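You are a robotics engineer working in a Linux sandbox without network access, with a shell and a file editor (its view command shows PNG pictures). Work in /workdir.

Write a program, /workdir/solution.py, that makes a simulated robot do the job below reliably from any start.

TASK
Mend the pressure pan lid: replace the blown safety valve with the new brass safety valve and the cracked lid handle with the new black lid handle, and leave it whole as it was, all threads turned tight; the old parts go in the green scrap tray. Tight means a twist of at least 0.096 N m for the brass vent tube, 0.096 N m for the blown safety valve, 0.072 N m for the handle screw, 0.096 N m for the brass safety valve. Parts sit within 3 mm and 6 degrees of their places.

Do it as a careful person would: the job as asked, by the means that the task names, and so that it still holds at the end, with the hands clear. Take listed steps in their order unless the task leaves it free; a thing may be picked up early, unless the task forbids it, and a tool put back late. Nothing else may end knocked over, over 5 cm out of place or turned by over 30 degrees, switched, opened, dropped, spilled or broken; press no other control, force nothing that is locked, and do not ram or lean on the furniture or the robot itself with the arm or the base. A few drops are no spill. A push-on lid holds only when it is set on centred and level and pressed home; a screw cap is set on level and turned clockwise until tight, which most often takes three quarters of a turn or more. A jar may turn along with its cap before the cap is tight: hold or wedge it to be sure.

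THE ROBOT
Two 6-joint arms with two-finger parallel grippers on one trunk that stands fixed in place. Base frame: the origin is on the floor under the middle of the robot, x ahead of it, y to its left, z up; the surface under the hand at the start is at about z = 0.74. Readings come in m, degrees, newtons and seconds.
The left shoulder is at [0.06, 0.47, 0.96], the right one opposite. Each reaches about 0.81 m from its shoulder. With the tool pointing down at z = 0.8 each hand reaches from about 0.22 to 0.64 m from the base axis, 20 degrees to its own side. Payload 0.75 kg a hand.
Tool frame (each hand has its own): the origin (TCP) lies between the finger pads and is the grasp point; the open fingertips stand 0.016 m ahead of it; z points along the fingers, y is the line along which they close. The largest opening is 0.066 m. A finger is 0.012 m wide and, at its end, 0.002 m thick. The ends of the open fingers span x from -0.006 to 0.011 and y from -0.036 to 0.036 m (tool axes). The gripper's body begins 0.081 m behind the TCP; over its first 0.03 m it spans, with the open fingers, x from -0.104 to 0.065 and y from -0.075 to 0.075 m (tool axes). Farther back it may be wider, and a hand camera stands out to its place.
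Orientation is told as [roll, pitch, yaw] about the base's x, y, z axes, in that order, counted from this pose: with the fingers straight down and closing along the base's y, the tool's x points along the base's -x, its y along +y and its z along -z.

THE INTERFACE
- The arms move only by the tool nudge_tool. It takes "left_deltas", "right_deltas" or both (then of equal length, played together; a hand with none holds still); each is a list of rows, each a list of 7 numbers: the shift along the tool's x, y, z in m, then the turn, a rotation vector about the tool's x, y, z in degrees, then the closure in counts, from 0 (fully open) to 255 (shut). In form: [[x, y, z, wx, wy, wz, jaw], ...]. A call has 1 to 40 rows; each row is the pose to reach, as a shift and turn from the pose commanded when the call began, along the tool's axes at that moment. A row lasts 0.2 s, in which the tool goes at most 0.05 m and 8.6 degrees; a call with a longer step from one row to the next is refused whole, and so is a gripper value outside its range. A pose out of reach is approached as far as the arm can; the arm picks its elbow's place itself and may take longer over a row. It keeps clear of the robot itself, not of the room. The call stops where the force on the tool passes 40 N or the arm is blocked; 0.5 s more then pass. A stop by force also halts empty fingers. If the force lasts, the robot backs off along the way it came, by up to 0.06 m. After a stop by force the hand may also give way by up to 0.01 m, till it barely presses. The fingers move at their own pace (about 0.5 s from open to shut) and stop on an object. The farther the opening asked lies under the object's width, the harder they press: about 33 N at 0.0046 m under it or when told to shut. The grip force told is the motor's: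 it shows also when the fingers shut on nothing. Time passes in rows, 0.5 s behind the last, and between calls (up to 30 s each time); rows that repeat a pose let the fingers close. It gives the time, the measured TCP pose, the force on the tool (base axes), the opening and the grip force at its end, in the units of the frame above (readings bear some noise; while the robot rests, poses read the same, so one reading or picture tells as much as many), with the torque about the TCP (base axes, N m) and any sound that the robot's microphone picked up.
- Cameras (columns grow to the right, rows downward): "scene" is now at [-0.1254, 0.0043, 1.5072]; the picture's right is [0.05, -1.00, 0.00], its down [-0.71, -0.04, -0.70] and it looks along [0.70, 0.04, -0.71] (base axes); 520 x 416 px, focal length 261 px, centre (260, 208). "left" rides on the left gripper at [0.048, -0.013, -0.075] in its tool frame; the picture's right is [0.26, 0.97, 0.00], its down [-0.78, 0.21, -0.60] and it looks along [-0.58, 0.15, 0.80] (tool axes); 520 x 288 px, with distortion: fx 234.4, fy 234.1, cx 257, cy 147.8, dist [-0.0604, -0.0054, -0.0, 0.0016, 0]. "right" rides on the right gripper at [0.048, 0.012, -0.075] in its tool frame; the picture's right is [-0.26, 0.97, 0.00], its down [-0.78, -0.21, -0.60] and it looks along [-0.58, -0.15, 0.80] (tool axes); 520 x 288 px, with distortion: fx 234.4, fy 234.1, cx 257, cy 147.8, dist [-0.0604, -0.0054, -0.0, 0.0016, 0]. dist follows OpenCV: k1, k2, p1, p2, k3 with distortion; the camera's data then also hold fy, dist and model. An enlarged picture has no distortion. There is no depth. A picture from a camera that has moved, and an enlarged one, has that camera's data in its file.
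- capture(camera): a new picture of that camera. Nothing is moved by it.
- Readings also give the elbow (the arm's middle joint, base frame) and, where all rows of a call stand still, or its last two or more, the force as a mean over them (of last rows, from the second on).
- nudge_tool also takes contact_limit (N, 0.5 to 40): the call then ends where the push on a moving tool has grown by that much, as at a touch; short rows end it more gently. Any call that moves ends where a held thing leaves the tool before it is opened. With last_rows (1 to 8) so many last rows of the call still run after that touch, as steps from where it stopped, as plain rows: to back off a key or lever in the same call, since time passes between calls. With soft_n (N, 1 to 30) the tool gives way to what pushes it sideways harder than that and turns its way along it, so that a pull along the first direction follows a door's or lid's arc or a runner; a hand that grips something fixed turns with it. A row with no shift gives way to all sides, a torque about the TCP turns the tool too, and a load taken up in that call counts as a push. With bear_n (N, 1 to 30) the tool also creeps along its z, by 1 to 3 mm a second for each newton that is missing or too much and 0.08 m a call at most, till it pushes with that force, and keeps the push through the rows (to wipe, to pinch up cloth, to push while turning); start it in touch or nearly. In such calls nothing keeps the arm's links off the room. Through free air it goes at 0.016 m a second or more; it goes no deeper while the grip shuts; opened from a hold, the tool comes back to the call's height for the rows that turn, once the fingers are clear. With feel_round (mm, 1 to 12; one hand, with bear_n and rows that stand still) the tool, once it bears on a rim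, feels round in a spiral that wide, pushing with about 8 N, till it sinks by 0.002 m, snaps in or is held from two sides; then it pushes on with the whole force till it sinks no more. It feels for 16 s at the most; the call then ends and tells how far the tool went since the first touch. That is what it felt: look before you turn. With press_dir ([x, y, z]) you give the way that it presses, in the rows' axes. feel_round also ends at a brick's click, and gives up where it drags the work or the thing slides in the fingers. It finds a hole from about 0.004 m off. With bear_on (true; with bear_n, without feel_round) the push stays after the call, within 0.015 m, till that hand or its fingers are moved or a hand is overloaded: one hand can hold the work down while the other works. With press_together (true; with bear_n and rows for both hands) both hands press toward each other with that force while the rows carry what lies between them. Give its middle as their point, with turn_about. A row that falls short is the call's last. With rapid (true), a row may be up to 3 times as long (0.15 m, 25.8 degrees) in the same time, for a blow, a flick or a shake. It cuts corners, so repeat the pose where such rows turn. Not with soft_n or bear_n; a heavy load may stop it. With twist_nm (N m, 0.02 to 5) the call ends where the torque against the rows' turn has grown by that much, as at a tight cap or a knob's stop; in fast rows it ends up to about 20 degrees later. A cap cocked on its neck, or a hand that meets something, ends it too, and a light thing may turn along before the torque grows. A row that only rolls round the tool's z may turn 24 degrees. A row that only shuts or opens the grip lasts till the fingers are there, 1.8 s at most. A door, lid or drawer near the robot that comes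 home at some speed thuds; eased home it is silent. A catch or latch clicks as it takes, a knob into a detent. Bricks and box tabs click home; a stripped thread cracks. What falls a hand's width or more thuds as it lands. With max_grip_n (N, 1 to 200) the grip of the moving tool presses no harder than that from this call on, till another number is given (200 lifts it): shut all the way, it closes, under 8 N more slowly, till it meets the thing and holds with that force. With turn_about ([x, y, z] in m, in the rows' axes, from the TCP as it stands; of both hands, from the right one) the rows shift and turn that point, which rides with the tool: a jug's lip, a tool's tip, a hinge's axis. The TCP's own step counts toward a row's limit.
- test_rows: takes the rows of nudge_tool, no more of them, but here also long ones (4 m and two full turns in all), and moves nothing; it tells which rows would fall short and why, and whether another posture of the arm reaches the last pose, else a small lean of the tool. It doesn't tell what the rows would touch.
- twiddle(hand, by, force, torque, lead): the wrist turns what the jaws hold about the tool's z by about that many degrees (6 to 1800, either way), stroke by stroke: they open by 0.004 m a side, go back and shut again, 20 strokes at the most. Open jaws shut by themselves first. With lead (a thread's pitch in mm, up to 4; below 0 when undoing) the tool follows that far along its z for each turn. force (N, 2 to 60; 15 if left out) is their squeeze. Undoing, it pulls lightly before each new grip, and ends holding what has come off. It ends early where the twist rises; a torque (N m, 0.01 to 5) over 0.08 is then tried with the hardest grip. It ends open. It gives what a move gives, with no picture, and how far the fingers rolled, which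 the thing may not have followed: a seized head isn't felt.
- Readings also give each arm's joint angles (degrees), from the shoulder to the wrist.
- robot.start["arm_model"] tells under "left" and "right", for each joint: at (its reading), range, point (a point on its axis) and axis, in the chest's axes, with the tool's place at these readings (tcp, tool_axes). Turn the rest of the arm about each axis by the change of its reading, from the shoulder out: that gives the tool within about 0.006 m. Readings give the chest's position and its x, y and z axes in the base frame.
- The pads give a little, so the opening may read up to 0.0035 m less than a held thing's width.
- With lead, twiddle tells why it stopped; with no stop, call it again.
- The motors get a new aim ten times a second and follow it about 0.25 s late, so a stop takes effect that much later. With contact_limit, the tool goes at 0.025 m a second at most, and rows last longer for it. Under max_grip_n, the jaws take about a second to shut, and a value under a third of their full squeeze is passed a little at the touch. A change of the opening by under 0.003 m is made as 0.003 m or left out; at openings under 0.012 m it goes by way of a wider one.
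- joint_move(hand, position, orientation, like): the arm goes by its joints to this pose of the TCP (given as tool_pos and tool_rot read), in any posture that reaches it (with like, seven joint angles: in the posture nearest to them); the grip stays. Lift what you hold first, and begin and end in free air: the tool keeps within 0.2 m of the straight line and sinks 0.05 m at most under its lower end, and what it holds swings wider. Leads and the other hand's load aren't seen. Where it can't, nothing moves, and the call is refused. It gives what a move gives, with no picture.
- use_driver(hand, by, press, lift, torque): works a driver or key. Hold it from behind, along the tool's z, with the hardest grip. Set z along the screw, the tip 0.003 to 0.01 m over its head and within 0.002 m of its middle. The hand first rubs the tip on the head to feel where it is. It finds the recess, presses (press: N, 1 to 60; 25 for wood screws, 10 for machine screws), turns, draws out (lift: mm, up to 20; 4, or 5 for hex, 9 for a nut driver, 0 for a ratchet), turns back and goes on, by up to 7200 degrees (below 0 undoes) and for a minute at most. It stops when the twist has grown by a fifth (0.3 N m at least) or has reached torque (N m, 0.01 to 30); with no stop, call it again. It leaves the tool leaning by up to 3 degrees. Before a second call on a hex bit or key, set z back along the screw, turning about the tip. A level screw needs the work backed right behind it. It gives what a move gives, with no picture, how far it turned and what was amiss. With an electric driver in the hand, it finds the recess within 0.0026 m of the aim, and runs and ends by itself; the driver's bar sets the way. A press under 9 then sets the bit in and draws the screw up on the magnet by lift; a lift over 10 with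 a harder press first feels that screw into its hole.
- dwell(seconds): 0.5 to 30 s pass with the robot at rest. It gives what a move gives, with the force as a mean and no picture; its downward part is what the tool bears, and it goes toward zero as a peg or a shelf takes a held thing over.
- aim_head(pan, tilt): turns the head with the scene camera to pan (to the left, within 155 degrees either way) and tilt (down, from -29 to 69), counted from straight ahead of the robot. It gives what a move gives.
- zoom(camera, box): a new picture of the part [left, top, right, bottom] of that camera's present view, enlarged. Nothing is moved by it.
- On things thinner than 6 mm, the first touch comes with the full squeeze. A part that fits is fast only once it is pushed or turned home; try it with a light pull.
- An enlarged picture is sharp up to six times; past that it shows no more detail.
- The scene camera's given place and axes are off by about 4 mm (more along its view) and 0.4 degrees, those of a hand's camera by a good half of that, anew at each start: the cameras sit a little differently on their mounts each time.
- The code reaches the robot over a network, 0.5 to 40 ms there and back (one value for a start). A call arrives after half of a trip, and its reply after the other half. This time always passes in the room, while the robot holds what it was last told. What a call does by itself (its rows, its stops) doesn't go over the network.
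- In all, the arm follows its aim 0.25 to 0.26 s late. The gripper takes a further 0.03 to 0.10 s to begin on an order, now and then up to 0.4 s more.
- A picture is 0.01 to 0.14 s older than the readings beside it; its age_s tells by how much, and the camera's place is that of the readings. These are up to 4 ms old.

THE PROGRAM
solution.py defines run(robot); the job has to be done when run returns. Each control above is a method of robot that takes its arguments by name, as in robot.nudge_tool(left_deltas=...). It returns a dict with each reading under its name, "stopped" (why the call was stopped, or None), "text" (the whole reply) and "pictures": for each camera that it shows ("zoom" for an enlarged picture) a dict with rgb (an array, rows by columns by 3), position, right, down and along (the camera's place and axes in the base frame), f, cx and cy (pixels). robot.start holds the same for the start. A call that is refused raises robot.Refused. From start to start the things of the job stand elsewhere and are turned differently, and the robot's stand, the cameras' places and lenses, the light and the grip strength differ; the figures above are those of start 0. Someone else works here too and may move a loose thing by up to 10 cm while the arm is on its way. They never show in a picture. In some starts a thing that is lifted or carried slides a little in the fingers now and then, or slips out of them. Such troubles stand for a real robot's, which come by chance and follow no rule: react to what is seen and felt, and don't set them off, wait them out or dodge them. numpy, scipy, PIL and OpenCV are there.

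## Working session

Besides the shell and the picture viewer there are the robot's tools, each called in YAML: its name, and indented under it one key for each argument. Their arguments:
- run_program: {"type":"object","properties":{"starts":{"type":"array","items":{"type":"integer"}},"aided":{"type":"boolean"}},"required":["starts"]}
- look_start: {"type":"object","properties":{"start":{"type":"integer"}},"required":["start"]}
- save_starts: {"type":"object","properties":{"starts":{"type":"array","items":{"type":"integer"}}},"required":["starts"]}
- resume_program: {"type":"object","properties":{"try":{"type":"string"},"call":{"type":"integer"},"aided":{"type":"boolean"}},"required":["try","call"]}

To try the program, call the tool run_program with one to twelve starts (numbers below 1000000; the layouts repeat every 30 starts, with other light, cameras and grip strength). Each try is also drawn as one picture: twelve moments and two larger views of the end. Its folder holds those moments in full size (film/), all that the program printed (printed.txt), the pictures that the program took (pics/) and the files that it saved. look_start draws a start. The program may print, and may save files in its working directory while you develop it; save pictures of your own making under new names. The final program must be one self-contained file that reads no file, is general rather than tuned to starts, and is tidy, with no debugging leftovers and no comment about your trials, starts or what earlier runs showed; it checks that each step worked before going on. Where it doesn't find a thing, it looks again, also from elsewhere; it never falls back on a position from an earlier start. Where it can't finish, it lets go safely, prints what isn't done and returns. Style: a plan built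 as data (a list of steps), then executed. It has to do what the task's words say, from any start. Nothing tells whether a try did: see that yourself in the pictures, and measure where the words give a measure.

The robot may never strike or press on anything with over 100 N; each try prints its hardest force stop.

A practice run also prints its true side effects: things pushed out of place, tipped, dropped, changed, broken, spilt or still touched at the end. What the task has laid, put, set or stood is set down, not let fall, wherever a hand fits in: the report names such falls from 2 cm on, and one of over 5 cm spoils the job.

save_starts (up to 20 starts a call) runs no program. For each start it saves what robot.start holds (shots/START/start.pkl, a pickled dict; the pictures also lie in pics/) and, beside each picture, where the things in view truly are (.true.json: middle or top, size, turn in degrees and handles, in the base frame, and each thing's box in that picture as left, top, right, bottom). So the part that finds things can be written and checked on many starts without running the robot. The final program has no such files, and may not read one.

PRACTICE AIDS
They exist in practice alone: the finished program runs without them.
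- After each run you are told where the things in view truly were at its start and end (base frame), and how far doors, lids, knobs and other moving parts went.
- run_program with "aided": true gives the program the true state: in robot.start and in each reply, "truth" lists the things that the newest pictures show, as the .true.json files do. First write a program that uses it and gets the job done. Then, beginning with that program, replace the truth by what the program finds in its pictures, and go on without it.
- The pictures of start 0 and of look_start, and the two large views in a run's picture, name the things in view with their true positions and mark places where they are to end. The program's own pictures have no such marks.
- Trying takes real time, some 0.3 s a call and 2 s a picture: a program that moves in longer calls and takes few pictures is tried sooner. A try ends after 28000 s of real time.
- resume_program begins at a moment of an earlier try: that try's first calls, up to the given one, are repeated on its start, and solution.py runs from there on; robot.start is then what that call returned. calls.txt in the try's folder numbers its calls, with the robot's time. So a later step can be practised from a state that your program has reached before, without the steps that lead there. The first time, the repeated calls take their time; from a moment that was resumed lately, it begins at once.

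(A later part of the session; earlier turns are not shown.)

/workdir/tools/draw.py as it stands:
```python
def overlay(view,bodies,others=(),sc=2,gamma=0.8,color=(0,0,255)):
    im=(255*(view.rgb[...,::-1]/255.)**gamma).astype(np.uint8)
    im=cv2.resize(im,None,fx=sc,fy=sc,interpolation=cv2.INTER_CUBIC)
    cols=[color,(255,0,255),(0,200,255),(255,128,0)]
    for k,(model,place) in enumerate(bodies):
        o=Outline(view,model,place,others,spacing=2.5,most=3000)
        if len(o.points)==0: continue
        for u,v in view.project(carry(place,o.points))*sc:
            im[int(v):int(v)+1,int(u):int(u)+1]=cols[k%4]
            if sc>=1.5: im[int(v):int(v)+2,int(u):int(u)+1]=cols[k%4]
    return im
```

```bash
cd /workdir; cat src/65_find.py; cat exp/watch.py exp/opt.py; wc exp/dev.py
```

```text
# ---------------------------------------------------------------- finding things

Trial = namedtuple("Trial", "score place tilt")
NOTHING = Trial(0.0, None, None)
HEAD_POSES = ((10, 52), (32, 47), (-18, 56))
FLAT_ON_TABLE = doubts((10 * MM, 10 * MM, 5 * MM), (0.3, 0.3, 4))


def likeness(view, thing, place, others=()):
    """How much what a picture shows at a place is like a part: by its colour, and by those of its edges
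    that aren't edges of the other things."""
    outline, body = Outline(view, thing.kind.model, place, others), carry(place, thing.kind.body)
    shown = view.inside(view.project(body), 1) & ~hidden(view.eye, body, [other[:2] for other in others], 0.0)
    if len(outline.points) < 8 or not shown.any():
        return 0.0
    colour = tinted(view.read(view.smooth, view.project(body[None, shown])), thing.tint).mean()
    (pixels, along, _), weights = outline.in_picture(place), outline.weights.copy()
    for model, where, margin in others[1:]:
        theirs, tangents, _ = Outline(view, model, where, others[:1], spacing=2.0, most=2000).in_picture(where)
        near = np.linalg.norm(pixels[:, None] - theirs, axis=2) < 1.5 + 1.2 * margin * view.scale(body[0])
        weights[(near & (np.abs(along @ tangents.T) > 0.9)).any(1)] = 0.0
    ways = np.eye(4)[np.round(np.arctan2(along[:, 1], along[:, 0]) * 4 / np.pi).astype(int) % 4]
    whole = outline.weights @ ways + 1e-9
    edges = np.average((outline.evidence(place) * weights) @ ways / np.maximum(weights @ ways, 0.7 * whole),
                       weights=np.minimum(whole, 0.12 * whole.sum()))
    return edges * min(colour / 0.45, 1.0) * min(shown.mean() / 0.42, 1.0)


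class Finder(Bench):
    """Finds the trays and the lid with the head camera, and loose parts with any camera."""

    def overview(self, pan, tilt):
        for arm in self.arms:
            self.park(arm)
        self.link.call("aim_head", pan=pan, tilt=tilt)
        return View(self.link.picture("scene"))

    def locate(self, base):
        """Find a tray or the lid: roughly in the whole picture, then in enlarged ones."""
        about, fits = np.array([0.0, 0.0, 0.02]), []
        base.lost = True
        for head in HEAD_POSES:
            wide, model = self.overview(*head), self.whole(base)[1]
            top, guesses = wide.from_above(np.array([0.48, 0.12, TABLE]) + about, 0.75, 3 * MM), []
            for y in (-0.22, 0.12, 0.46):
                trials = [flat(0.48, y, TABLE, yaw) for yaw in range(0, 180 if base is self.scrap else 360, 5)]
                guesses += seek(top, model, trials, 0.2, about, grain=6 * MM, keep=2, level=True)
            others = [other for other in self.known() if other in self.bases]
            for _, place in sorted(guesses, key=lambda guess: -guess[0]):
                if all(gap(place, other.place)[0] > 0.1 for other in others):
                    view = View(self.link.enlarged("scene", wide, carry(place, base.kind.middle), 0.36))
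                    fits.append(find([view], model, place, FLAT_ON_TABLE, about, []))
                    if fits[-1].score > 0.65:
                        break
            best = max(fits, key=score_of, default=Fit(None))
            if best.score > (FAIR if head == HEAD_POSES[-1] else GOOD):
                base.seat, base.lost, base.viewer = flat(*best.place[:2, 3], TABLE, yaw_of(best.place)), False, None
                return
        raise Trouble(f"the {base.name} is nowhere to be seen")

    def map_table(self):
        """Find the table's near and left edge: the first long straight ones beyond the things. Behind them and
        to their right, only a little more room is counted on."""
        view = self.overview(*HEAD_POSES[0])
        corners = np.vstack([carry(base.place, base.kind.points) for base in self.bases]) * (1, 1, 0) + TABLE * UP
        low, high = corners.min(0), corners.max(0)
        edges = [(1, 0, -high[0] - 0.03), (0, -1, low[1] - 0.1)]
        for bearing, corner, span in ((180, low, low[1] - high[1]), (90, (low[0], high[1], TABLE), low[0] - high[0] - 0.25)):
            normals = np.array([turn((0, 0, bearing + angle))[:, 0] for angle in np.arange(-5, 5.1, 0.5)])
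            starts = corner + np.arange(-0.03, 0.25, 0.003)[:, None] * turn((0, 0, bearing))[:, 0]
            lines = (np.cross(UP, normals)[:, None] * np.linspace(0, span, 50)[:, None]).reshape(-1, 3)
            tone = tone_of(view.read(view.smooth, view.project(starts[:, None] + lines))).reshape(len(starts), len(normals), -1, 3)
            contrast = np.quantile(np.abs(tone[2:] - tone[:-2]).mean(3), 0.15, axis=2)
            first = np.append(np.flatnonzero(contrast.max(1) > 0.08), 12)[0]
            step, angle = np.unravel_index(contrast[:first + 4].argmax(), contrast.shape)
            edges.append((*normals[angle, :2], -normals[angle] @ starts[step + 1]))
        self.edges = np.array(edges)

    def coloured(self, view, thing):
        """Where a picture shows a part's colour on the table, but for the other things of that colour."""
        mask = tinted(view.smooth, thing.tint)
        ground = view.at_height(np.argwhere(mask)[:, ::-1], TABLE)
        others = [(other.kind.model, other.place) for other in self.known(thing) if other.tint is thing.tint]
        mask[mask.copy()] = (self.brink(ground) > -0.01) & ~hidden(view.eye, ground, others, 2 * MM)
        return mask

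    def guesses(self, view, thing, postures, middle, half):
        """Where round a point of the table a picture shows something like a part, as scores and points."""
        kind = thing.kind
        grain = np.clip(kind.size / 24, MM, 5 * MM)
        top = view.from_above(middle + 0.01 * UP, half + kind.size, grain / 1.02)
        trials = [pose(middle + 2 * MM * UP) @ place for place in kind.turned(postures)]
        guesses, mask = [], self.coloured(top, thing)
        for score, place in seek(top, kind.model, trials, half, kind.middle, grain=grain, keep=12, level=True,
                                 apart=min(kind.size / 2, 0.04), patch=(kind.body, mask)):
            point = self.landing(view.eye, carry(place, kind.middle))
            place = pose(point - carry(place, kind.middle)) @ place
            seen = fit([view], kind.model, place, doubts(3 * MM, 12), kind.middle, start=2 * grain)
            guesses.append((score + (seen.score + likeness(view, thing, seen.place)) / 2, point))
        return guesses

    def landing(self, eye, point):
        """Where on a line of sight a thing lies that would have its middle at `point` on the bare table."""
        ray, height = (eye - point) / (eye - point)[2], point[2] - TABLE - 2 * MM
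        feet = point - height * UP + ray * np.arange(0, 0.055, 0.002)[:, None]
        inside = np.min([solid.depth(feet) for solid in self.solids()], axis=0) < 0
        return feet[np.append(inside, False).argmin()] + height * UP

    def scans(self, thing, last):
        """Batches of guesses from the head camera and the hand cameras: first round a place, then everywhere."""
        kind = thing.kind
        half, postures = (0.1, [kind.rests, kind.leans]) if kind.thread else (0.1 + kind.size / 4, [kind.rests])
        grid = [last * (1, 1, 0) + (2 * half * x, 2 * half * y, TABLE) for x, y in product((-2, -1, 0, 1, 2), range(-5, 6))]
        grid = sorted((p for p in grid if self.brink(p[None])[0] > -0.8 * half), key=lambda p: np.linalg.norm(p - last))
        near = [p for p in grid if np.linalg.norm(p - last) < 3.1 * half]
        for head, tiles, swept in zip(HEAD_POSES, (near, grid), (near, grid[len(near):])):
            wide = self.overview(*head)
            views = [View(self.link.enlarged("scene", wide, tile, 2.2 * half + kind.size)) for tile in tiles]
            for some in postures:
                yield [guess for view, tile in zip(views, tiles) for guess in self.guesses(view, thing, some, tile, half)]
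            for tile in swept:
                arm = self.nearest_arm(tile)
                tool = self.vantage(arm, tile - 0.06 * unit((tile - arm.chain.points[0]) * (1, 1, 0)), 0.2)
                if arm.strain(tool) < np.inf:
                    self.travel(arm, tool, 0.066)
                    yield self.guesses(arm.views(tile, 2.4 * half)[0], thing, sum(postures, []), tile, half)

    def candidates(self, thing):
        """Points to look at closely for a part: the best guesses of each scan, and ever farther round where it was."""
        last, pitch = self.tray.focus if thing.seat is None else thing.focus, 0.04 + thing.kind.size / 6
        steps = sorted(product(range(-3, 4), repeat=2), key=np.linalg.norm) if thing.seat is not None else []
        tiles = [(last[0] + pitch * x, last[1] + pitch * y, TABLE + 2 * MM + thing.kind.size / 6) for x, y in steps]
        tiles, pool, tried = [self.landing(tile + UP, np.array(tile)) for tile in tiles], [], []

        def fresh(point):
            return (self.brink(point[None])[0] > -0.01 and not self.twin_at(thing, point)
                    and all(np.linalg.norm(point - other) > 0.015 for other in tried))

        for count, guesses in enumerate(self.scans(thing, last)):
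            pool = sorted(pool + guesses, key=lambda guess: (2 if steps else 0.6) * np.linalg.norm(guess[1] - last) - guess[0])
            likely = (point for score, point in pool if score > max(1.02 - 0.1 * count, 0.75))
            for point in chain(islice(filter(fresh, likely), 2), filter(fresh, tiles[9 * count:9 * count + 9])):
                tried.append(point)
                yield point

    def identify(self, thing, point):
        """Look from two sides whether a part lies near a point, and how. That it rests is likelier than that it leans."""
        arm, kind = self.nearest_arm(point), thing.kind
        grain, trials = np.clip(kind.size / 40, 0.5 * MM, 3 * MM), None
        if arm.learnt_at is None:
            self.visit(arm, min(self.bases, key=lambda base: arm.distance(base.focus)))
        for side in (0, 70):
            tool = min((self.vantage(arm, point, 0.06 + kind.size / 3, turned) for turned in (side, -side)), key=arm.strain)
            if arm.strain(tool) == np.inf:
                return NOTHING
            self.travel(arm, tool, 0.06)
            if self.under(point):
                self.sight(arm, arm.views(point, 0.2), self.under(point), point)
            views, others = arm.views(point, kind.size + (0.025 if trials else 0.055)), self.hiders(arm, point, thing)
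            solids = self.solids(thing, self.things["screwdriver"])

            def trial(method, place, tilt, slack):
                seen = method(views, kind.model, place, doubts(slack, (tilt, tilt, 8), place[:3, :3].T), kind.middle, others)
                return Trial(seen.score, seen.place, tilt)

            def weighed(one):
                floats = abs(clearance(solids, carry(one.place, kind.points), 0.03))
                misses = sum(np.linalg.norm(carry(one.place, kind.middle) - miss) < 0.012 for miss in thing.misses)
                score = np.sqrt(one.score * likeness(views[0], thing, one.place, others)) + 0.05 * (one.tilt < 5)
                return one._replace(score=score - max(floats - 6 * MM, 0.0) / 0.04 - 0.1 * misses)

            if trials:
                pairs = [(old, weighed(trial(find, old.place, old.tilt, 3 * MM))) for old in trials if old.score > FAIR]
                trials = [new._replace(score=0.4 * old.score + 0.6 * new.score) for old, new in pairs]
            else:
                trials, patch = [], (kind.body, self.coloured(views[0], thing))
                for postures, tilt in ((kind.rests, 2.5), (kind.leans, 9.0)):
                    fans = [[pose(point - carry(place, kind.middle)) @ place for place in kind.turned([one])] for one in postures]
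                    fits = [trial(fit, place, tilt, 6 * MM) for fan in fans for _, place in seek(
                        views[0], kind.model, fan, 0.024 + kind.size / 10, kind.middle, others, grain, level=True, patch=patch)]
                    trials += sorted((weighed(one) for one in fits if one.score > FAIR), key=score_of)[-3:]
            best = max(trials, key=score_of, default=NOTHING)
            if best.score < 0.5 or self.twin_at(thing, carry(best.place, kind.middle)):
                return NOTHING
            point = carry(best.place, kind.middle)
        return best

    def under(self, point):
        """The tray or lid that a point lies over, or None."""
        for base in self.known():
            local = carry(inv(base.place), point)
            if base in self.bases and base.kind.model[0].depth(np.array([[*local[:2], 5 * MM]]))[0] < 0:
                return base
        return None

    def twin_at(self, thing, point):
        """Whether another part of the same kind is known to lie at a point."""
        return any(other.kind is thing.kind and np.linalg.norm(carry(other.place, thing.kind.middle) - point) < 0.01
                   for other in self.known(thing))

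    def is_at(self, thing, holder, seat):
        """Go and see whether a part is at a seat."""
        thing.holder, thing.seat, thing.lost = holder, seat, False
        arm = self.nearest_arm(thing.focus)
        try:
            views = self.visit(arm, thing)
        except Lost:
            if thing.lost:
                return False
            thing.lost = True
            raise
        others = self.hiders(arm, thing.focus, thing)
        misses = sum(np.linalg.norm(carry(thing.place, thing.kind.middle) - miss) < 0.012 for miss in thing.misses)
        thing.lost = max(likeness(view, thing, thing.place, others) for view in views) < 0.45 + 0.1 * misses
        return not thing.lost

    def search(self, thing):
        """Find a part: first at the seats where it was or was to go, then anywhere. The longer it takes,
        the poorer a likeness will do."""
        last = thing.holder, thing.seat
        for holder, seat in [hint for hint in thing.hints if gap(Spot(hint[0], []).place(hint[1]), thing.place)[0] < 0.05]:
            if self.is_at(thing, holder, seat):
                return
        (thing.holder, thing.seat), thing.lost, thing.hints, best = last, True, [], NOTHING
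        for count, point in enumerate(self.candidates(thing)):
            best = max(best, self.identify(thing, point), key=score_of)
            if best.score > max(0.71 - 0.004 * count, 0.56):
                thing.put(self.under(carry(best.place, thing.kind.middle)), best.place)
                thing.lost, thing.seen, thing.viewer = False, True, None
                return
        raise Trouble(f"the {thing.name} is nowhere to be seen")

# ---- finder logging and drop tests
_locate=Finder.locate
def _lc(s,b):
    FITS.clear(); _locate(s,b); P('located',b.name,b.seat[:3,3]*1e3,'y%.1f'%yaw_of(b.seat),np.round(np.array(FITS)*100),true_of(b))
Finder.locate=_lc
logged(Finder,'map_table',lambda s,o,n:('edges',(s.edges*1e3).round().tolist()))
logged(Finder,'guesses',lambda s,o,n,view,thing,postures,middle,half:('  guesses',view.id,middle[:2]*1e3,' '.join('%.2f@%d,%d'%(a,*(p[:2]*1e3)) for a,p in sorted(o,key=lambda g:-g[0])[:3])))
_ident=Finder.identify
def _id(s,t,point):
    LOOKS.append(dict(n=N(),f='identify',state=state(s),thing=t.name,point=point)); FITS.clear(); ok=_ident(s,t,point)
    P(' identify',t.name,point*1e3,'%.2f'%ok.score,*((carry(ok.place,t.kind.middle)*1e3,'t%d'%angle_between(ok.place[:3,2],UP)) if ok.score else ()),'TRUE',[(np.round(np.array(v['centre'])*1e3).tolist(),v['tilt']) for v in TRUTH.get(TRUE_NAME[t.name],(0,[]))[1]]); return ok
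Finder.identify=_id
_search=Finder.search
def _se(s,t):
    P('SEARCH',t.name,[ (np.round(np.array(v['centre'])*1e3).tolist(),v['tilt']) for v in TRUTH.get(TRUE_NAME[t.name],(0,[]))[1]]); _search(s,t); P('FOUND',t.name,ref(t.holder),carry(t.place,t.kind.middle)*1e3,'t%d'%angle_between(t.place[:3,2],UP))
Finder.search=_se
logged(Fitting,'learn',lambda s,o,n:('  learnt',s.error*1e3,'height %.1f'%(s.height*1e3)))
logged(Fitting,'sink',lambda s,o,n,height,spare=0.0:('  sunk to %.1f'%(s.height*1e3),'aside',(carry(s.arm.place,s.foot)-s.point(0))[:2]*1e3,'holes',(s.holes()[:,:2]*1e3).round(1).tolist()))
logged(Hands,'plug',lambda s,o,n,way:('  PLUGGED',way.thing.name,n,'%.1f'%(way.height*1e3)))
logged(Finder,'is_at',lambda s,o,n,thing,holder,seat:('  is_at',thing.name,ref(holder),o))
logged(Arm,'meets_body',lambda s,o,n,joints:('    meets_body',o))
STOP_AT[0]=None; MAX_SETBACKS[0]=10; DEADLINE[0]=8800
  155   648 10664 exp/dev.py
```

```bash
cd /workdir; cat src/60_bench.py; cat exp/dev.py
```

```text
# ---------------------------------------------------------------- the bench: seeing it and moving over it

STILL, NUDGED, UNSURE, WAY_OFF = (0.7 * MM, 0.4), (2 * MM, 2.0), (9 * MM, 4.0), (22 * MM, 6.0)
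IN_HAND = [((1.2 * MM, 0.3 * MM, 1.2 * MM), (1.5, 3, 2)), ((4 * MM, 0.5 * MM, 4 * MM), (4, 14, 8)),
           ((9 * MM, 1 * MM, 9 * MM), (6, 32, 10))]
BY_ITS_HEAD = [((2 * MM, 0.5 * MM, 2 * MM), (8, 8, 1)), IN_HAND[-1]]
PLAY = {HANDLES: ((0.4 * MM, 0.4 * MM, 0.03 * MM), (0.03, 0.03, 1.5)), GUARDS: ((MM, MM, 0.03 * MM), (0.03, 0.03, 3.0))}
LYING_FLAT = [((1.2 * MM, 1.2 * MM, 0.03 * MM), (0.03, 0.03, 2.5))]
AT_REST = [((1.5 * MM, 1.5 * MM, 0.6 * MM), (2, 2, 3)), ((8 * MM, 8 * MM, 1.5 * MM), (5, 5, 14))]


class Bench:
    """The two arms and what they know of the things on the table."""

    def __init__(self, robot):
        self.link = Link(robot)
        self.left, self.right = self.arms = Arm(self.link, "left"), Arm(self.link, "right")
        self.lid, self.tray, self.scrap = self.bases = (
            Thing("lid", LIDS), Thing("repair tray", TRAYS), Thing("scrap tray", SCRAPS))
        things = [*self.bases,
                  Thing("cracked handle", HANDLES, FADED, self.lid, np.eye(4)),
                  Thing("guard", GUARDS, STEEL, self.lid, np.eye(4)),
                  Thing("inner screw", SCREWS, STEEL, self.lid, INNER.seat, INNER),
                  Thing("outer screw", SCREWS, STEEL, self.lid, OUTER.seat, OUTER),
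                  Thing("blown valve", VALVES, SOOTY, self.lid, VENT.seat, VENT, seen=False),
                  Thing("new handle", HANDLES, BLACK, self.tray, shift(-144.4 * MM, 65.9 * MM, 4 * MM)),
                  Thing("screwdriver", DRIVERS, BRASS, self.tray, shift(0, -62.5 * MM, 4 * MM), seen=False),
                  Thing("new valve", VALVES, BRASS, post=VENT)]
        self.things = {thing.name: thing for thing in things}
        self.edges = None

    def other(self, arm):
        return self.right if arm is self.left else self.left

    def nearest_arm(self, point, rather=None):
        return min(self.arms, key=lambda arm: arm.distance(point) - 0.12 * (arm is (rather or self.left)))

    def known(self, *without):
        """The things whose place is known, but for the given ones and what rides on those."""
        def sure(thing):
            return not isinstance(thing, Thing) or (
                thing.seat is not None and not thing.lost and thing not in without and sure(thing.holder))
        return [thing for thing in self.things.values() if sure(thing)]

    def held(self, arm):
        return next((thing for thing in self.known() if thing.holder is arm), None)

    def solids(self, *without):
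        return [part.moved(thing.place) for thing in self.known(*without) if thing.holder not in self.arms
                for part in thing.kind.model if part.blocks]

    def hiders(self, arm, point, *without):
        """What may stand between an arm's camera and a point."""
        return [arm.in_view()] + [(thing.kind.model, thing.place, (0.7 if thing.seen else 2) * MM) for thing in self.known()
                                  if thing not in without and np.linalg.norm(thing.focus - point) < 0.1 + thing.kind.size]

    def whole(self, base, without=None):
        """The parts that have been seen to ride on a tray or the lid, and the model of it with them."""
        riders = [thing for thing in self.things.values()
                  if thing.holder is base and thing.seen and not thing.lost and thing is not without]
        return riders, base.kind.model + [part for thing in riders for part in moved(thing.kind.model, thing.seat)]

    # ------------------------------------------------------------ the hand cameras

    def sight(self, arm, views, base, point, without=None):
        """Correct the place of a tray or the lid, and the arm's joint offsets. Tells whether it was there."""
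        things = self.whole(base, without)[0]
        loose = [thing for thing in things if base is self.lid and not thing.post]
        model = base.kind.model + [part for thing in things if thing not in loose for part in moved(thing.kind.model, thing.seat)]
        riders = [Rider(thing.kind.model, thing.seat, np.eye(4) if self.misfit(thing) < 3.5 * MM else thing.seat,
                        doubts(*PLAY[thing.kind]), thing.kind.foot) for thing in loose]
        strays = [base.stray, UNSURE] if base.viewer is arm else [UNSURE, WAY_OFF]
        seen = arm.sight(views, model, base.place, carry(inv(base.place), point), strays,
                         self.hiders(arm, point, base, *things), riders)
        if seen.score >= FAIR:
            base.seat, base.viewer, base.stray = seen.place, arm, STILL
            for thing, seat in zip(loose, seen.seats):
                thing.seat = seat
        return seen.score >= FAIR or seen.count < 30

    def misfit(self, part, seat=np.eye(4)):
        """How far the screw holes of the handle or the guard lie from where they are at a seat on the lid."""
        holes = [INNER.seat[:3, 3], OUTER.seat[:3, 3]]
        off = carry(part.seat, holes) - carry(seat, holes)
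        return np.linalg.norm(off[:, :2], axis=1).max() if part.holder is self.lid and off[:, 2].max() < 2.6 * MM else np.inf

    def refit(self, arm, views, thing, slacks):
        """Correct the place of a part. `slacks` say how far it may have shifted and turned: along the tool's
        axes if it is held, else along the table's. Tells whether it was there."""
        axes = thing.place[:3, :3].T @ (arm.place[:3, :3] if thing.holder is arm else np.eye(3))
        seen, _ = find_any(views, thing.kind.model, thing.place, [doubts(*slack, axes) for slack in slacks],
                           thing.kind.focus, self.hiders(arm, thing.focus, thing))
        if seen.score >= FAIR:
            thing.put(thing.holder, seen.place)
            thing.seen, thing.viewer = True, arm
            self.ground(arm, thing)
        return seen.score >= FAIR

    def ground(self, arm, thing):
        """A part on the bare table that seems to float or to be sunk in tells how far the arm's shoulder sags."""
        hold, sag = inv(arm.place) @ thing.place, TABLE - carry(thing.place, thing.kind.points)[:, 2].min()
        if thing.holder is None and abs(sag) < 9 * MM:
            arm.offsets[1] += sag / arm.slopes(carry(hold, thing.kind.middle))[2, 1]
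            thing.put(None, arm.place @ hold)

    def examine(self, arm, thing, point=None, slacks=AT_REST):
        """Look at a thing from where the hand is, and at what it lies on."""
        point = thing.focus if point is None else point
        views = arm.views(point, *thing.kind.spans)
        base = thing if thing in self.bases else thing.holder
        if base in self.bases and not self.sight(arm, views, base, point, None if base is thing else thing):
            raise Lost(base)
        if base is None and thing.viewer is not arm:
            slacks = slacks[1:]
        if base is not thing and not self.refit(arm, views[::-1] if base and thing.seen else views, thing, slacks):
            raise Lost(thing)
        return views

    def vantage(self, arm, point, height, side=0.0):
        """A pose from which the hand's camera has a clear view of a point."""
        way = point - arm.chain.points[0]
        facing = pose(point, turn((0, 0, np.degrees(np.arctan2(way[1], way[0])))))
        poses = [facing @ pose(rot=turn((0, -lean, 0))) @ spin(side) @ pose(rot=DOWNWARD) @ shift(0, 0, -height - TIP[2])
                 for lean in (0, 12, 24, 36)]
        strains = [arm.strain(tool) + 0.5 * k for k, tool in enumerate(poses)]
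        return poses[int(np.argmin(strains))]

    def visit(self, arm, thing):
        if thing.holder is None and thing not in self.bases and arm.learnt_at is None:
            self.visit(arm, min(self.bases, key=lambda base: arm.distance(base.focus)))
        self.travel(arm, self.vantage(arm, thing.focus, 0.06 if arm.learnt_at is not None else 0.09), 0.06)
        return self.examine(arm, thing)

    # ------------------------------------------------------------ moving

    def outline(self, arm, opening=None):
        """Points of the hand and of what it holds, in the tool's frame."""
        thing = self.held(arm)
        if thing:
            return np.vstack([hand_points(arm.opening), carry(thing.seat, thing.kind.points)])
        return np.vstack([hand_points(arm.opening), hand_points(opening or arm.opening)])

    def travel(self, arm, goal, opening=None):
        """Go up, across and down again, no higher than it takes to clear everything."""
        if self.other(arm).distance(self.other(arm).place[:3, 3]) > 0.3 and not self.parking:
            self.park(self.other(arm))
        end = arm.posture(goal)
        if end is None:
            raise Trouble(f"a place is out of the {arm.side} arm's reach")
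        start, points, solids = arm.place, self.outline(arm, opening), self.solids()
        shares = np.linspace(0, 1, 2 + int(max(gap(start, goal)[0] / 0.02, np.abs(end - arm.joints).max() / 6)))
        path = [arm.chain.forward(arm.joints + arm.offsets + share * (end - arm.joints)) for share in shares]
        margin, level = (14 if self.held(arm) else 22) * MM, min(start[2, 3], goal[2, 3])
        for share, tool in zip(shares, path):
            tool[2, 3] = max(level, start[2, 3] + share * (goal[2, 3] - start[2, 3]))
            while clearance(solids, carry(tool, points), margin) < margin:
                level = tool[2, 3] = tool[2, 3] + 4 * MM
        for tool in path:
            tool[2, 3] = max(tool[2, 3], level)
        if level > start[2, 3] + 3 * MM:
            arm.move(path[0], pace=0.012)
        arm.move(*path[1:], opening=opening)
        if level > goal[2, 3] + 3 * MM:
            arm.move(goal, pace=0.012)

    parking = False

    def park(self, arm):
        """Take an arm out of the way and out of the head camera's view."""
        goal = pose(arm.chain.points[0] * (1, 1.17, 0) + (0.22, 0, 1.08), DOWNWARD)
        if gap(arm.place, goal)[0] > 0.04:
            self.parking = True
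            try:
                if arm.height() < TABLE + 0.12:
                    arm.move(shift(0, 0, 0.05) @ arm.place, pace=0.012)
                self.travel(arm, goal)
            finally:
                self.parking = False

    # ------------------------------------------------------------ finding room

    def room(self, points, solids):
        """How far points lie, seen from above, from what stands higher than they do."""
        out = np.ones(len(points))
        for solid in solids:
            if solid.points[:, 2].max() > points[0, 2]:
                hull = ConvexHull(solid.points[:, :2]).equations
                out = np.minimum(out, (points[:, :2] @ hull[:, :2].T + hull[:, 2]).max(1))
        return out

    def brink(self, points):
        """How far points lie from the table's edge."""
        return -(points[:, :2] @ self.edges[:, :2].T + self.edges[:, 2]).max(1)

    def free_seats(self, thing, holder, rest, arms, headings=range(0, 360, 45), margin=0.04, places=1):
        """For each heading the best free seats on a tray's floor or the table, the best first."""
        if holder:
            half, frame = holder.kind.model[0].points.max(0) - 0.025, holder.place @ shift(0, 0, 4 * MM)
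        else:
            half, frame = (0.175, 0.6), shift(0.47, 0.15, TABLE)
        grid = np.array([(x, y, 0) for x in np.arange(-half[0], half[0], 0.015) for y in np.arange(-half[1], half[1], 0.015)])
        middles, solids = carry(frame, grid), self.solids(thing)
        effort = np.linalg.norm(middles - thing.focus, axis=1) / 0.3
        for arm in arms:
            effort += (np.maximum(np.abs(arm.distance(middles) - 0.4) - 0.09, 0) / 0.05) ** 2
        options = []
        for heading in headings:
            shadow = carry(spin(heading) @ rest, thing.kind.points) * (1, 1, 0)
            shadow = shadow[np.unique((shadow / 0.018).round(), axis=0, return_index=True)[1]] + 5 * MM * UP
            points = carry(frame, (grid[:, None] + shadow).reshape(-1, 3))
            room = self.room(points, solids).reshape(len(grid), -1).min(1)
            brink = self.brink(points).reshape(len(grid), -1).min(1) if holder is None else 1.0
            cost = effort + 20 * np.maximum(1 - room / margin, 0) ** 2 + 100 * (room < 0.004) + (np.maximum(0.045 - brink, 0) / 0.005) ** 2
            for _ in range(places):
                seat = frame @ flat(*grid[cost.argmin()], heading) @ rest
                options.append((cost.min(), inv(holder.place) @ seat if holder else seat))
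                cost[np.linalg.norm(grid - grid[cost.argmin()], axis=1) < 0.4 / places] = np.inf
        options.sort(key=lambda option: option[0])
        return [seat for cost, seat in options if cost < options[0][0] + (2 if holder else 16)]

# ======== dev only
import pickle,time as _time,traceback,base64,builtins
np.set_printoptions(precision=1,suppress=True,linewidth=200)
CALLS=[]; PICS={}; LOOKS=[]; STATES={}; TRUTH={}; BASE=[0]; JOB=[None]; T0=_time.time(); LOG=open('log.txt','w')
def N(): return BASE[0]+len(CALLS)
def P(*a): builtins.print('#%d'%N(),*a,file=LOG); LOG.flush()
def print(*a): builtins.print(*a); P('>>>',*a)
def tw(a,b,about=(0,0,0)): return twist_of(inv(a)@b,np.array(about,float))*[1e3,1e3,1e3,1,1,1]
def note(truth):
    for t in truth or []:
        if 'centre' in t and not(t['name']=='pressure pan lid' and t['centre'][2]>0.84):
            TRUTH.setdefault(t['name'],{})
    for name in {t['name'] for t in truth or [] if 'centre' in t}:
        TRUTH[name]=(N(),[t for t in truth if t['name']==name and 'centre' in t])
TRUE_NAME={'lid':'pressure pan lid','repair tray':'repair tray','scrap tray':'green scrap tray','cracked handle':'cracked lid handle','guard':'steel hand guard','inner screw':'handle screw','outer screw':'handle screw','blown valve':'blown safety valve','new valve':'brass safety valve','new handle':'black lid handle','screwdriver':'cross screwdriver'}
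def true_of(thing):
    n,ts=TRUTH.get(TRUE_NAME[thing.name]) or (0,[])
    if not ts or N()-n>4: return ''
    pts=carry(thing.place,np.vstack([p.points for p in thing.kind.model])); mid=(pts.min(0)+pts.max(0))/2
    t=min(ts,key=lambda t:np.linalg.norm(np.array(t['centre'])-mid))
    return 'TRUE %s y%d t%d'%(' '.join('%d'%round(x*1e3) for x in t['centre']),t['yaw'],t['tilt'])
_call=Link.call
def _spy(s,control,**k):
    try: r=_call(s,control,**k)
    except s.robot.Refused as e: P('REFUSED',control,e); raise
    CALLS.append(dict(control=control,args=k,reply={a:v for a,v in r.items() if a not in('pictures','text')}))
    note(r.get('truth'))
    if r.get('stopped'): P('STOPPED',r['stopped'])
    extra=[l for l in r.get('text','').split('\n') if any(w in l for w in('sound','heard','microph'))]
    if extra: P('SOUND',extra)
    for c,p in r.get('pictures',{}).items():
        if control in('capture','zoom'):
            p['id']=N(); PICS[N()]=dict(p,rgb=cv2.imencode('.jpg',np.asarray(p['rgb']),[cv2.IMWRITE_JPEG_QUALITY,96,cv2.IMWRITE_JPEG_SAMPLING_FACTOR,cv2.IMWRITE_JPEG_SAMPLING_FACTOR_444])[1].tobytes(),cam=k['camera'])
    return r
Link.call=_spy
_vi=View.__init__
def _v(s,picture,camera=None): _vi(s,picture,camera); s.id=picture.get('id')
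View.__init__=_v
def ref(x): return None if x is None else getattr(x,'side',None) or x.name
ARMF=('offsets','doubt','learnt_at','mount','jaw','aim','touching','calibrated','shunned')
def state(job):
    return pickle.dumps(dict(call=N(),now={k:v for k,v in job.link.now.items() if k not in('pictures','text','truth','arm_model')},
        arms=[{n:getattr(a,n) for n in ARMF} for a in job.arms],
        things={n:{k:(ref(v) if k in('holder','viewer') else [(ref(h),x) for h,x in v] if k=='hints' else v) for k,v in t.__dict__.items() if k not in('kind','post')} for n,t in job.things.items()},
        job={k:v for k,v in job.__dict__.items() if isinstance(v,(np.ndarray,float,int,str,tuple)) and k not in('arms','bases')}))
def restore(job,blob,now=False):
    S=pickle.loads(blob); by=lambda n: None if n is None else job.things.get(n) or getattr(job,n)
    if now: job.link.now=S['now']
    for a,d in zip(job.arms,S['arms']): a.__dict__.update(d); a.read()
    for n,d in S['things'].items(): job.things[n].__dict__.update({k:(by(v) if k in('holder','viewer') else [(by(h),x) for h,x in v] if k=='hints' else v) for k,v in d.items()})
    job.__dict__.update(S['job']); return S
def begin_of(robot):
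    st={k:v for k,v in robot.start.items() if k not in('pictures','text')}
    st['pictures']={c:dict(p,rgb=np.zeros_like(np.asarray(p['rgb']))[...,:1].astype(bool).astype(np.uint8)) for c,p in robot.start['pictures'].items()}
    for p in st['pictures'].values(): p['shape']=p.pop('rgb').shape[:2]
    return st
def with_pictures(st):
    return dict(st,pictures={c:dict(p,rgb=np.zeros((*p['shape'],3),np.uint8)) for c,p in st['pictures'].items()})
BEGIN={}
def dump():
    pickle.dump(dict(calls=CALLS,base=BASE[0],looks=LOOKS,states=STATES,begin=BEGIN),open('calls.pkl','wb')); pickle.dump(PICS,open('pics.pkl','wb'))
LAST=[None]
_fa=find_any
def find_any(*a):
    out=_fa(*a); LAST[0]=(out[0].score,out[0].count,out[1]); return out
_sight=Bench.sight
def _s(s,arm,views,base,point,without=None):
    LOOKS.append(dict(n=N(),f='sight',state=state(s),arm=arm.side,views=[(v.id,v.camera) for v in views],thing=base.name,point=point,without=ref(without)))
    old=inv(arm.place)@base.place; about=carry(inv(base.place),point); t=_time.time()
    ok=_sight(s,arm,views,base,point,without); LOOKS[-1].update(after=state(s),score=LAST[0][0])
    P('  sight',arm.side[0],base.name,'%.2f n%d w%d'%LAST[0],tw(old,inv(arm.place)@base.place,about),'offs',arm.offsets,'at %d %d y%.1f'%(*(base.place[:2,3]*1e3).round(),yaw_of(base.place)),true_of(base),'%.1fs'%(_time.time()-t)); return ok
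Bench.sight=_s
_refit=Bench.refit
def _r(s,arm,views,thing,slacks):
    LOOKS.append(dict(n=N(),f='refit',state=state(s),arm=arm.side,views=[(v.id,v.camera) for v in views],thing=thing.name,slacks=slacks))
    old=thing.place; ok=_refit(s,arm,views,thing,slacks); LOOKS[-1].update(after=state(s),score=LAST[0][0])
    fr=arm.place if thing.holder is arm else thing.holder.place if thing.holder else np.eye(4)
    P('  refit',arm.side[0],thing.name,'%.2f n%d w%d'%LAST[0],'moved',twist_of(inv(fr)@thing.place@inv(old)@fr,carry(inv(fr)@old,thing.kind.focus))*[1e3,1e3,1e3,1,1,1],'on',ref(thing.holder),thing.seat[:3,3]*1e3,'y%d t%d'%(yaw_of(thing.seat),angle_between(thing.place[:3,2],UP)),true_of(thing)); return ok
Bench.refit=_r
def logged(cls,name,fmt):
    f=getattr(cls,name)
    def g(s,*a,**k):
        n=N(); out=f(s,*a,**k); P(*fmt(s,out,N()-n,*a,**k)); return out
    setattr(cls,name,g)
logged(Arm,'settle',lambda s,o,n,goal,point=TIP,**k:('    settle',n,s.miss(goal,point)*[1e3,1e3,1e3,1,1,1]))
logged(Arm,'line_up',lambda s,o,n,goal,point=TIP,**k:('    line_up',n,s.miss(goal,point)*[1e3,1e3,1e3,1,1,1]))
logged(Arm,'plumb',lambda s,o,n,level,point=TIP:('    plumb off %.1f'%((s.height(point)-level)*1e3),'F',s.force))
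logged(Arm,'sink',lambda s,o,n,level,point=TIP,*a,**k:('    sink',n,'left %.1f'%(o*1e3),'xyz',carry(s.place,point)*1e3,'F',s.force))
logged(Arm,'grip',lambda s,o,n,opening:('    grip',s.side[0],opening,'%.1f'%(o*1e3),s.link.now[s.side+'_grip_force']))
logged(Arm,'bear',lambda s,o,n,newtons=0:('    bear',newtons,'xyz',carry(s.place,TIP)*1e3,'F',s.force))
logged(Arm,'roll',lambda s,o,n,degrees,pace=23.5,**k:('    roll %.1f'%degrees,k,'q %.1f'%s.joints[5],'T %.3f'%s.torque,'op %.1f'%(s.opening*1e3)))
logged(Arm,'strokes',lambda s,o,n,starts,end:('    strokes',len(starts),'%.0f'%starts[0],end,'xyz',carry(s.place,TIP)*1e3,'F',s.force,'op %.1f T %.2f'%(s.opening*1e3,s.torque),'real',round(_time.time()-T0)))
logged(Arm,'calibrate',lambda s,o,n:('calibrated',s.side,s.mount[:3,3]*1e3))
logged(Bench,'travel',lambda s,o,n,arm,goal,opening=None:('   travel',arm.side[0],n,'to',carry(goal,TIP)*1e3,'miss',arm.miss(goal,TIP)*[1e3,1e3,1e3,1,1,1]))
logged(Job,'wrench',lambda s,o,n,part,sign,needed:('  WRENCHED',part.name,sign,'calls',n,'wound %d'%part.wound,true_of(part)))
_tb=sameness
def sameness(a,b):
    o=_tb(a,b); P('  sameness %.2f'%o); return o
logged(Job,'trim',lambda s,o,n,arm,thing:('  trimmed',n,tw(s.lid.place,thing.place,thing.kind.foot)))
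logged(Job,'set_down',lambda s,o,n,arm,thing:('  SET DOWN',thing.name,n,ref(thing.holder),thing.lost))
logged(Job,'straighten',lambda s,o,n,arm,thing:('  STRAIGHTENED',thing.name,n,'%.1f'%(s.misfit(thing)*1e3)))
logged(Job,'mount',lambda s,o,n,thing:('  mounted',thing.name,n,'%.1f'%(s.misfit(thing)*1e3)))
logged(Job,'lid_follows',lambda s,o,n,*a:('  follows',o,[round(x,2) for x in FITS[-2:]]))
logged(Job,'engage',lambda s,o,n,part,sign:('  engage',n,'rise %.1f wound %d'%(part.rise*1e3,part.wound),'tip',carry(inv(s.lid.place)@s.left.place,TIP)*1e3-part.seat[:3,3]*[1e3,1e3,0]))
FITS=[]; _fit=fit
def fit(*a,**k):
    o=_fit(*a,**k); FITS.append(o.score); return o
def lean(T): return round(angle_between(T[:3,2],-UP))
_seize=Hands.seize
def _sz(s,arm,thing,c):
    T=thing.place@c.grip.tool; P(' TAKE',arm.side,thing.name,'cost %.1f'%c.cost,'lean',lean(T),'open',round(c.opening*1e3),'tip',carry(c.grip.tool,TIP)*1e3,'q',arm.posture(T).round()); _seize(s,arm,thing,c)
Hands.seize=_sz
_put=Hands.put
def _pt(s,arm,thing,spot,c):
    T=spot.place(c.seat)@inv(thing.seat); P(' PUT',arm.side,thing.name,ref(spot.holder),c.seat[:3,3]*1e3,round(yaw_of(c.seat)),'cost %.1f'%c.cost,'lean',lean(T),'open',round(c.opening*1e3),'q',arm.posture(T).round()); _put(s,arm,thing,spot,c)
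Hands.put=_pt
class Halt(BaseException): pass
STOP_AT=[None]; MAX_SETBACKS=[99]; DEADLINE=[1e9]
def guarded(f):
    def g(job):
        try: f(job)
        except (Trouble,job.link.robot.Refused): dump(); raise
        except Exception as e: STATES['t%d'%N()]=state(job); P('BUG',traceback.format_exc()); raise Trouble('BUG '+repr(e))
    return g
Job.recover=guarded(Job.recover)
def traced(i,step):
    def skill(job,*a):
        if i==STOP_AT[0] or _time.time()-T0>DEADLINE[0]: raise Halt()
        STATES.setdefault(i,state(job)); P('STEP',i,step.text,'t',job.link.now['t'],'real',round(_time.time()-T0))
        try: step.skill(job,*a)
        except Trouble:
            STATES['t%d'%N()]=state(job); MAX_SETBACKS[0]-=1; dump()
            if MAX_SETBACKS[0]<0: P(traceback.format_exc(limit=-3)); raise Halt()
            raise
        except (Halt,job.link.robot.Refused): raise
        except Exception as e:
            STATES['t%d'%N()]=state(job); MAX_SETBACKS[0]-=2; P('BUG',traceback.format_exc()); raise Trouble('BUG '+repr(e))
    return step._replace(skill=skill)
SAVED=None; FIRST=[0]
def run(robot):
    if SAVED: 
        robot.start.update({k:v for k,v in with_pictures(SAVED['begin']).items() if k in('arm_model','chest position','chest axes','pictures')})
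    BEGIN.update(SAVED['begin'] if SAVED else begin_of(robot)); note(robot.start.get('truth'))
    job=JOB[0]=Job(robot)
    if SAVED: BASE[0]=restore(job,SAVED['state'])['call']
    try:
        extra(job)
        left=execute(job,[traced(i,s) for i,s in enumerate(PLAN)][FIRST[0]:])
        leave(job)
        print('left:',[s.text for s in left][:1],'real',round(_time.time()-T0))
    except Halt: print('halted; real',round(_time.time()-T0))
    except Exception: P(traceback.format_exc()); print('CRASH',traceback.format_exc()[-200:])
    finally: STATES['end']=state(job); dump()
def extra(job): pass
```

```bash
cd /workdir; cat tools/rp.py; cat /tmp/w/l1.py; ls runs | tail -15; ls /tmp/w | head -100
```

```text
"""Offline replay. from rp import *; R=Run('024_start5'); R.show(n)"""
import glob,sys,pickle,time,os
os.makedirs('/tmp/rp',exist_ok=True); _cwd=os.getcwd(); os.chdir('/tmp/rp')
for f in sorted(glob.glob('/workdir/src/*.py'))+['/workdir/exp/dev.py','/workdir/tools/draw.py']: exec(compile(open(f).read(),f,'exec'))
os.chdir(_cwd)
print=builtins.print
QUIET=[False]
def P(*a):
    if not QUIET[0]: builtins.print(*a)
class FakeRobot:
    class Refused(Exception): pass
    def __init__(s,start): s.start=start
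    def test_rows(s,**k): return {"text":"ok"}
class Run:
    def __init__(s,name):
        s.D=pickle.load(open(f'/workdir/runs/{name}/calls.pkl','rb')); s.pics=pickle.load(open(f'/workdir/runs/{name}/pics.pkl','rb'))
        s.job=Job(FakeRobot(with_pictures(s.D['begin']))); s.looks=s.D['looks']
    def call(s,n): return s.D['calls'][n-1-s.D['base']]
    def picture(s,n):
        p=s.pics[n]; return dict(p,rgb=cv2.imdecode(np.frombuffer(p['rgb'],np.uint8),1))
    def look(s,n,f=None,k=0): return [l for l in s.looks if l['n']==n and f in(None,l['f'])][k]
    def at(s,l,after=False):
        restore(s.job,l['after' if after and 'after' in l else 'state'],True); arm=getattr(s.job,l['arm'])
        return arm,[View(s.picture(i),arm.place@arm.mount) for i,_ in l['views']]
    def drawn(s,n,sc=1.5,raw=False,which=None):
        l=[l for l in s.looks if l['n']==n][-1]; arm,views=s.at(l,True); out=[]
        for v in (views if which is None else [views[which]]):
            bodies=[(t.kind.model,t.place) for t in s.job.known()]
            out.append(cv2.resize(v.rgb[...,::-1],None,fx=sc,fy=sc,interpolation=cv2.INTER_CUBIC) if raw else overlay(v,bodies+[(fingers(arm.opening),arm.place)],[arm.in_view()],sc))
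        return out
def save(name,ims,cols=2):
    h=max(i.shape[0] for i in ims); w=max(i.shape[1] for i in ims); rows=-(-len(ims)//cols); out=np.zeros((rows*h,cols*w,3),np.uint8)
    for k,i in enumerate(ims): out[k//cols*h:k//cols*h+i.shape[0],k%cols*w:k%cols*w+i.shape[1]]=i
    cv2.imwrite(f'/workdir/view/{name}.png',out)
import sys,re,glob,io,contextlib; sys.path.insert(0,'/workdir/tools')
from rp import *
rows=[]
for d in sorted(glob.glob('/workdir/runs/03[058]_*')):
    L=open(d+'/log.txt').read().split('\n'); C=pickle.load(open(d+'/calls.pkl','rb'))['calls']; name=None
    for i,l in enumerate(L):
        m=re.search(r'TAKE (\w+) (\w+ ?\w*) cost',l)
        if m: name=m.group(2)
        if 'follows' in l and 'plumb' in L[i-1] and 'plumb' in L[i+1]:
            n1=int(L[i-1].split()[0][1:]); n2=int(L[i+1].split()[0][1:])
            R=[C[n1-2]['reply'],C[n1-1]['reply'],C[n2-1]['reply']]
            q=[np.array(r['left_joint angles'])[JOINTS] for r in R]; 
            tip=[np.array(r['left_tool_pos'])+Rotation.from_euler('xyz',r['left_tool_rot'],degrees=True).as_matrix()@DOWNWARD@TIP for r in R]
            out=unit((tip[0]-(0.06,0.47,0))*(1,1,0)); r=np.linalg.norm((tip[0]-(0.06,0.47,0))[:2])
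            d1=(tip[1]-tip[0])*1e3; d2=(tip[2]-tip[0])*1e3
            t=re.search(r' t(\d+) TRUE',L[i+2]); mv=re.search(r'moved \[(.*?)\]',L[i+2])
            print(d[-11:].replace('start','').ljust(8),name[:5],'r %.2f'%r,'up %4.1f out %4.1f | up %4.1f out %4.1f'%(d1[2],d1@out,d2[2],d2@out),'dq',(q[1]-q[0])[1:5],(q[2]-q[1])[1:5],'Fz %.0f %.0f'%(R[1]['left_wrist_force'][2],R[2]['left_wrist_force'][2]),'tilt',np.round(np.linalg.norm(np.array(mv.group(1).split(),float)[3:5])) if mv else '')
037_start7
037_start8
037_start9
038_start60
038_start61
038_start62
038_start64
038_start67
038_start68
038_start69
038_start70
038_start71
038_start72
038_start73
038_start78
a.txt
a1.py
a2.py
a3.py
b.txt
c48.py
cal.py
cl.py
cm.py
cm2.py
cm3.py
cm4.py
cm5.py
col.pkl
col.py
d1.py
d2.py
d3.py
d4.py
ds.py
ds0.pkl
ds1.pkl
e1.py
e2.py
e3.py
e36.py
e4.py
e5.py
e6.py
e7.py
ed.py
ev.pkl
ev.py
ev2.py
ev3.py
ev4.pkl
ev4.py
ev5.py
ev6.py
ev7.py
ev8.py
f1.py
f2.py
f2.txt
f3.py
f4.py
f5.py
g1.py
h1.py
h2.py
h3.py
h4.py
h5.py
heads.pkl
ih3.py
ih4.py
ih5.py
inhand.pkl
inhand.py
inhand2.py
ins.py
ins2.py
l1.py
l1.txt
l2.py
l3.py
m1.txt
m17.py
m2.txt
md.txt
o1
o2
pv.py
pv2.py
r1.py
rec.py
recds.pkl
recds.py
recfit.py
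recfit2.py
recfit3.py
recfit4.py
recseq.py
s1.py
s3.txt
s9.txt
sb.py
seq.py
seqs.pkl
series.pkl
solution_030.py
src_030
st.py
t42.py
tr.py
v1.py
v2.py
y1.py
z1.py
z2.py
```

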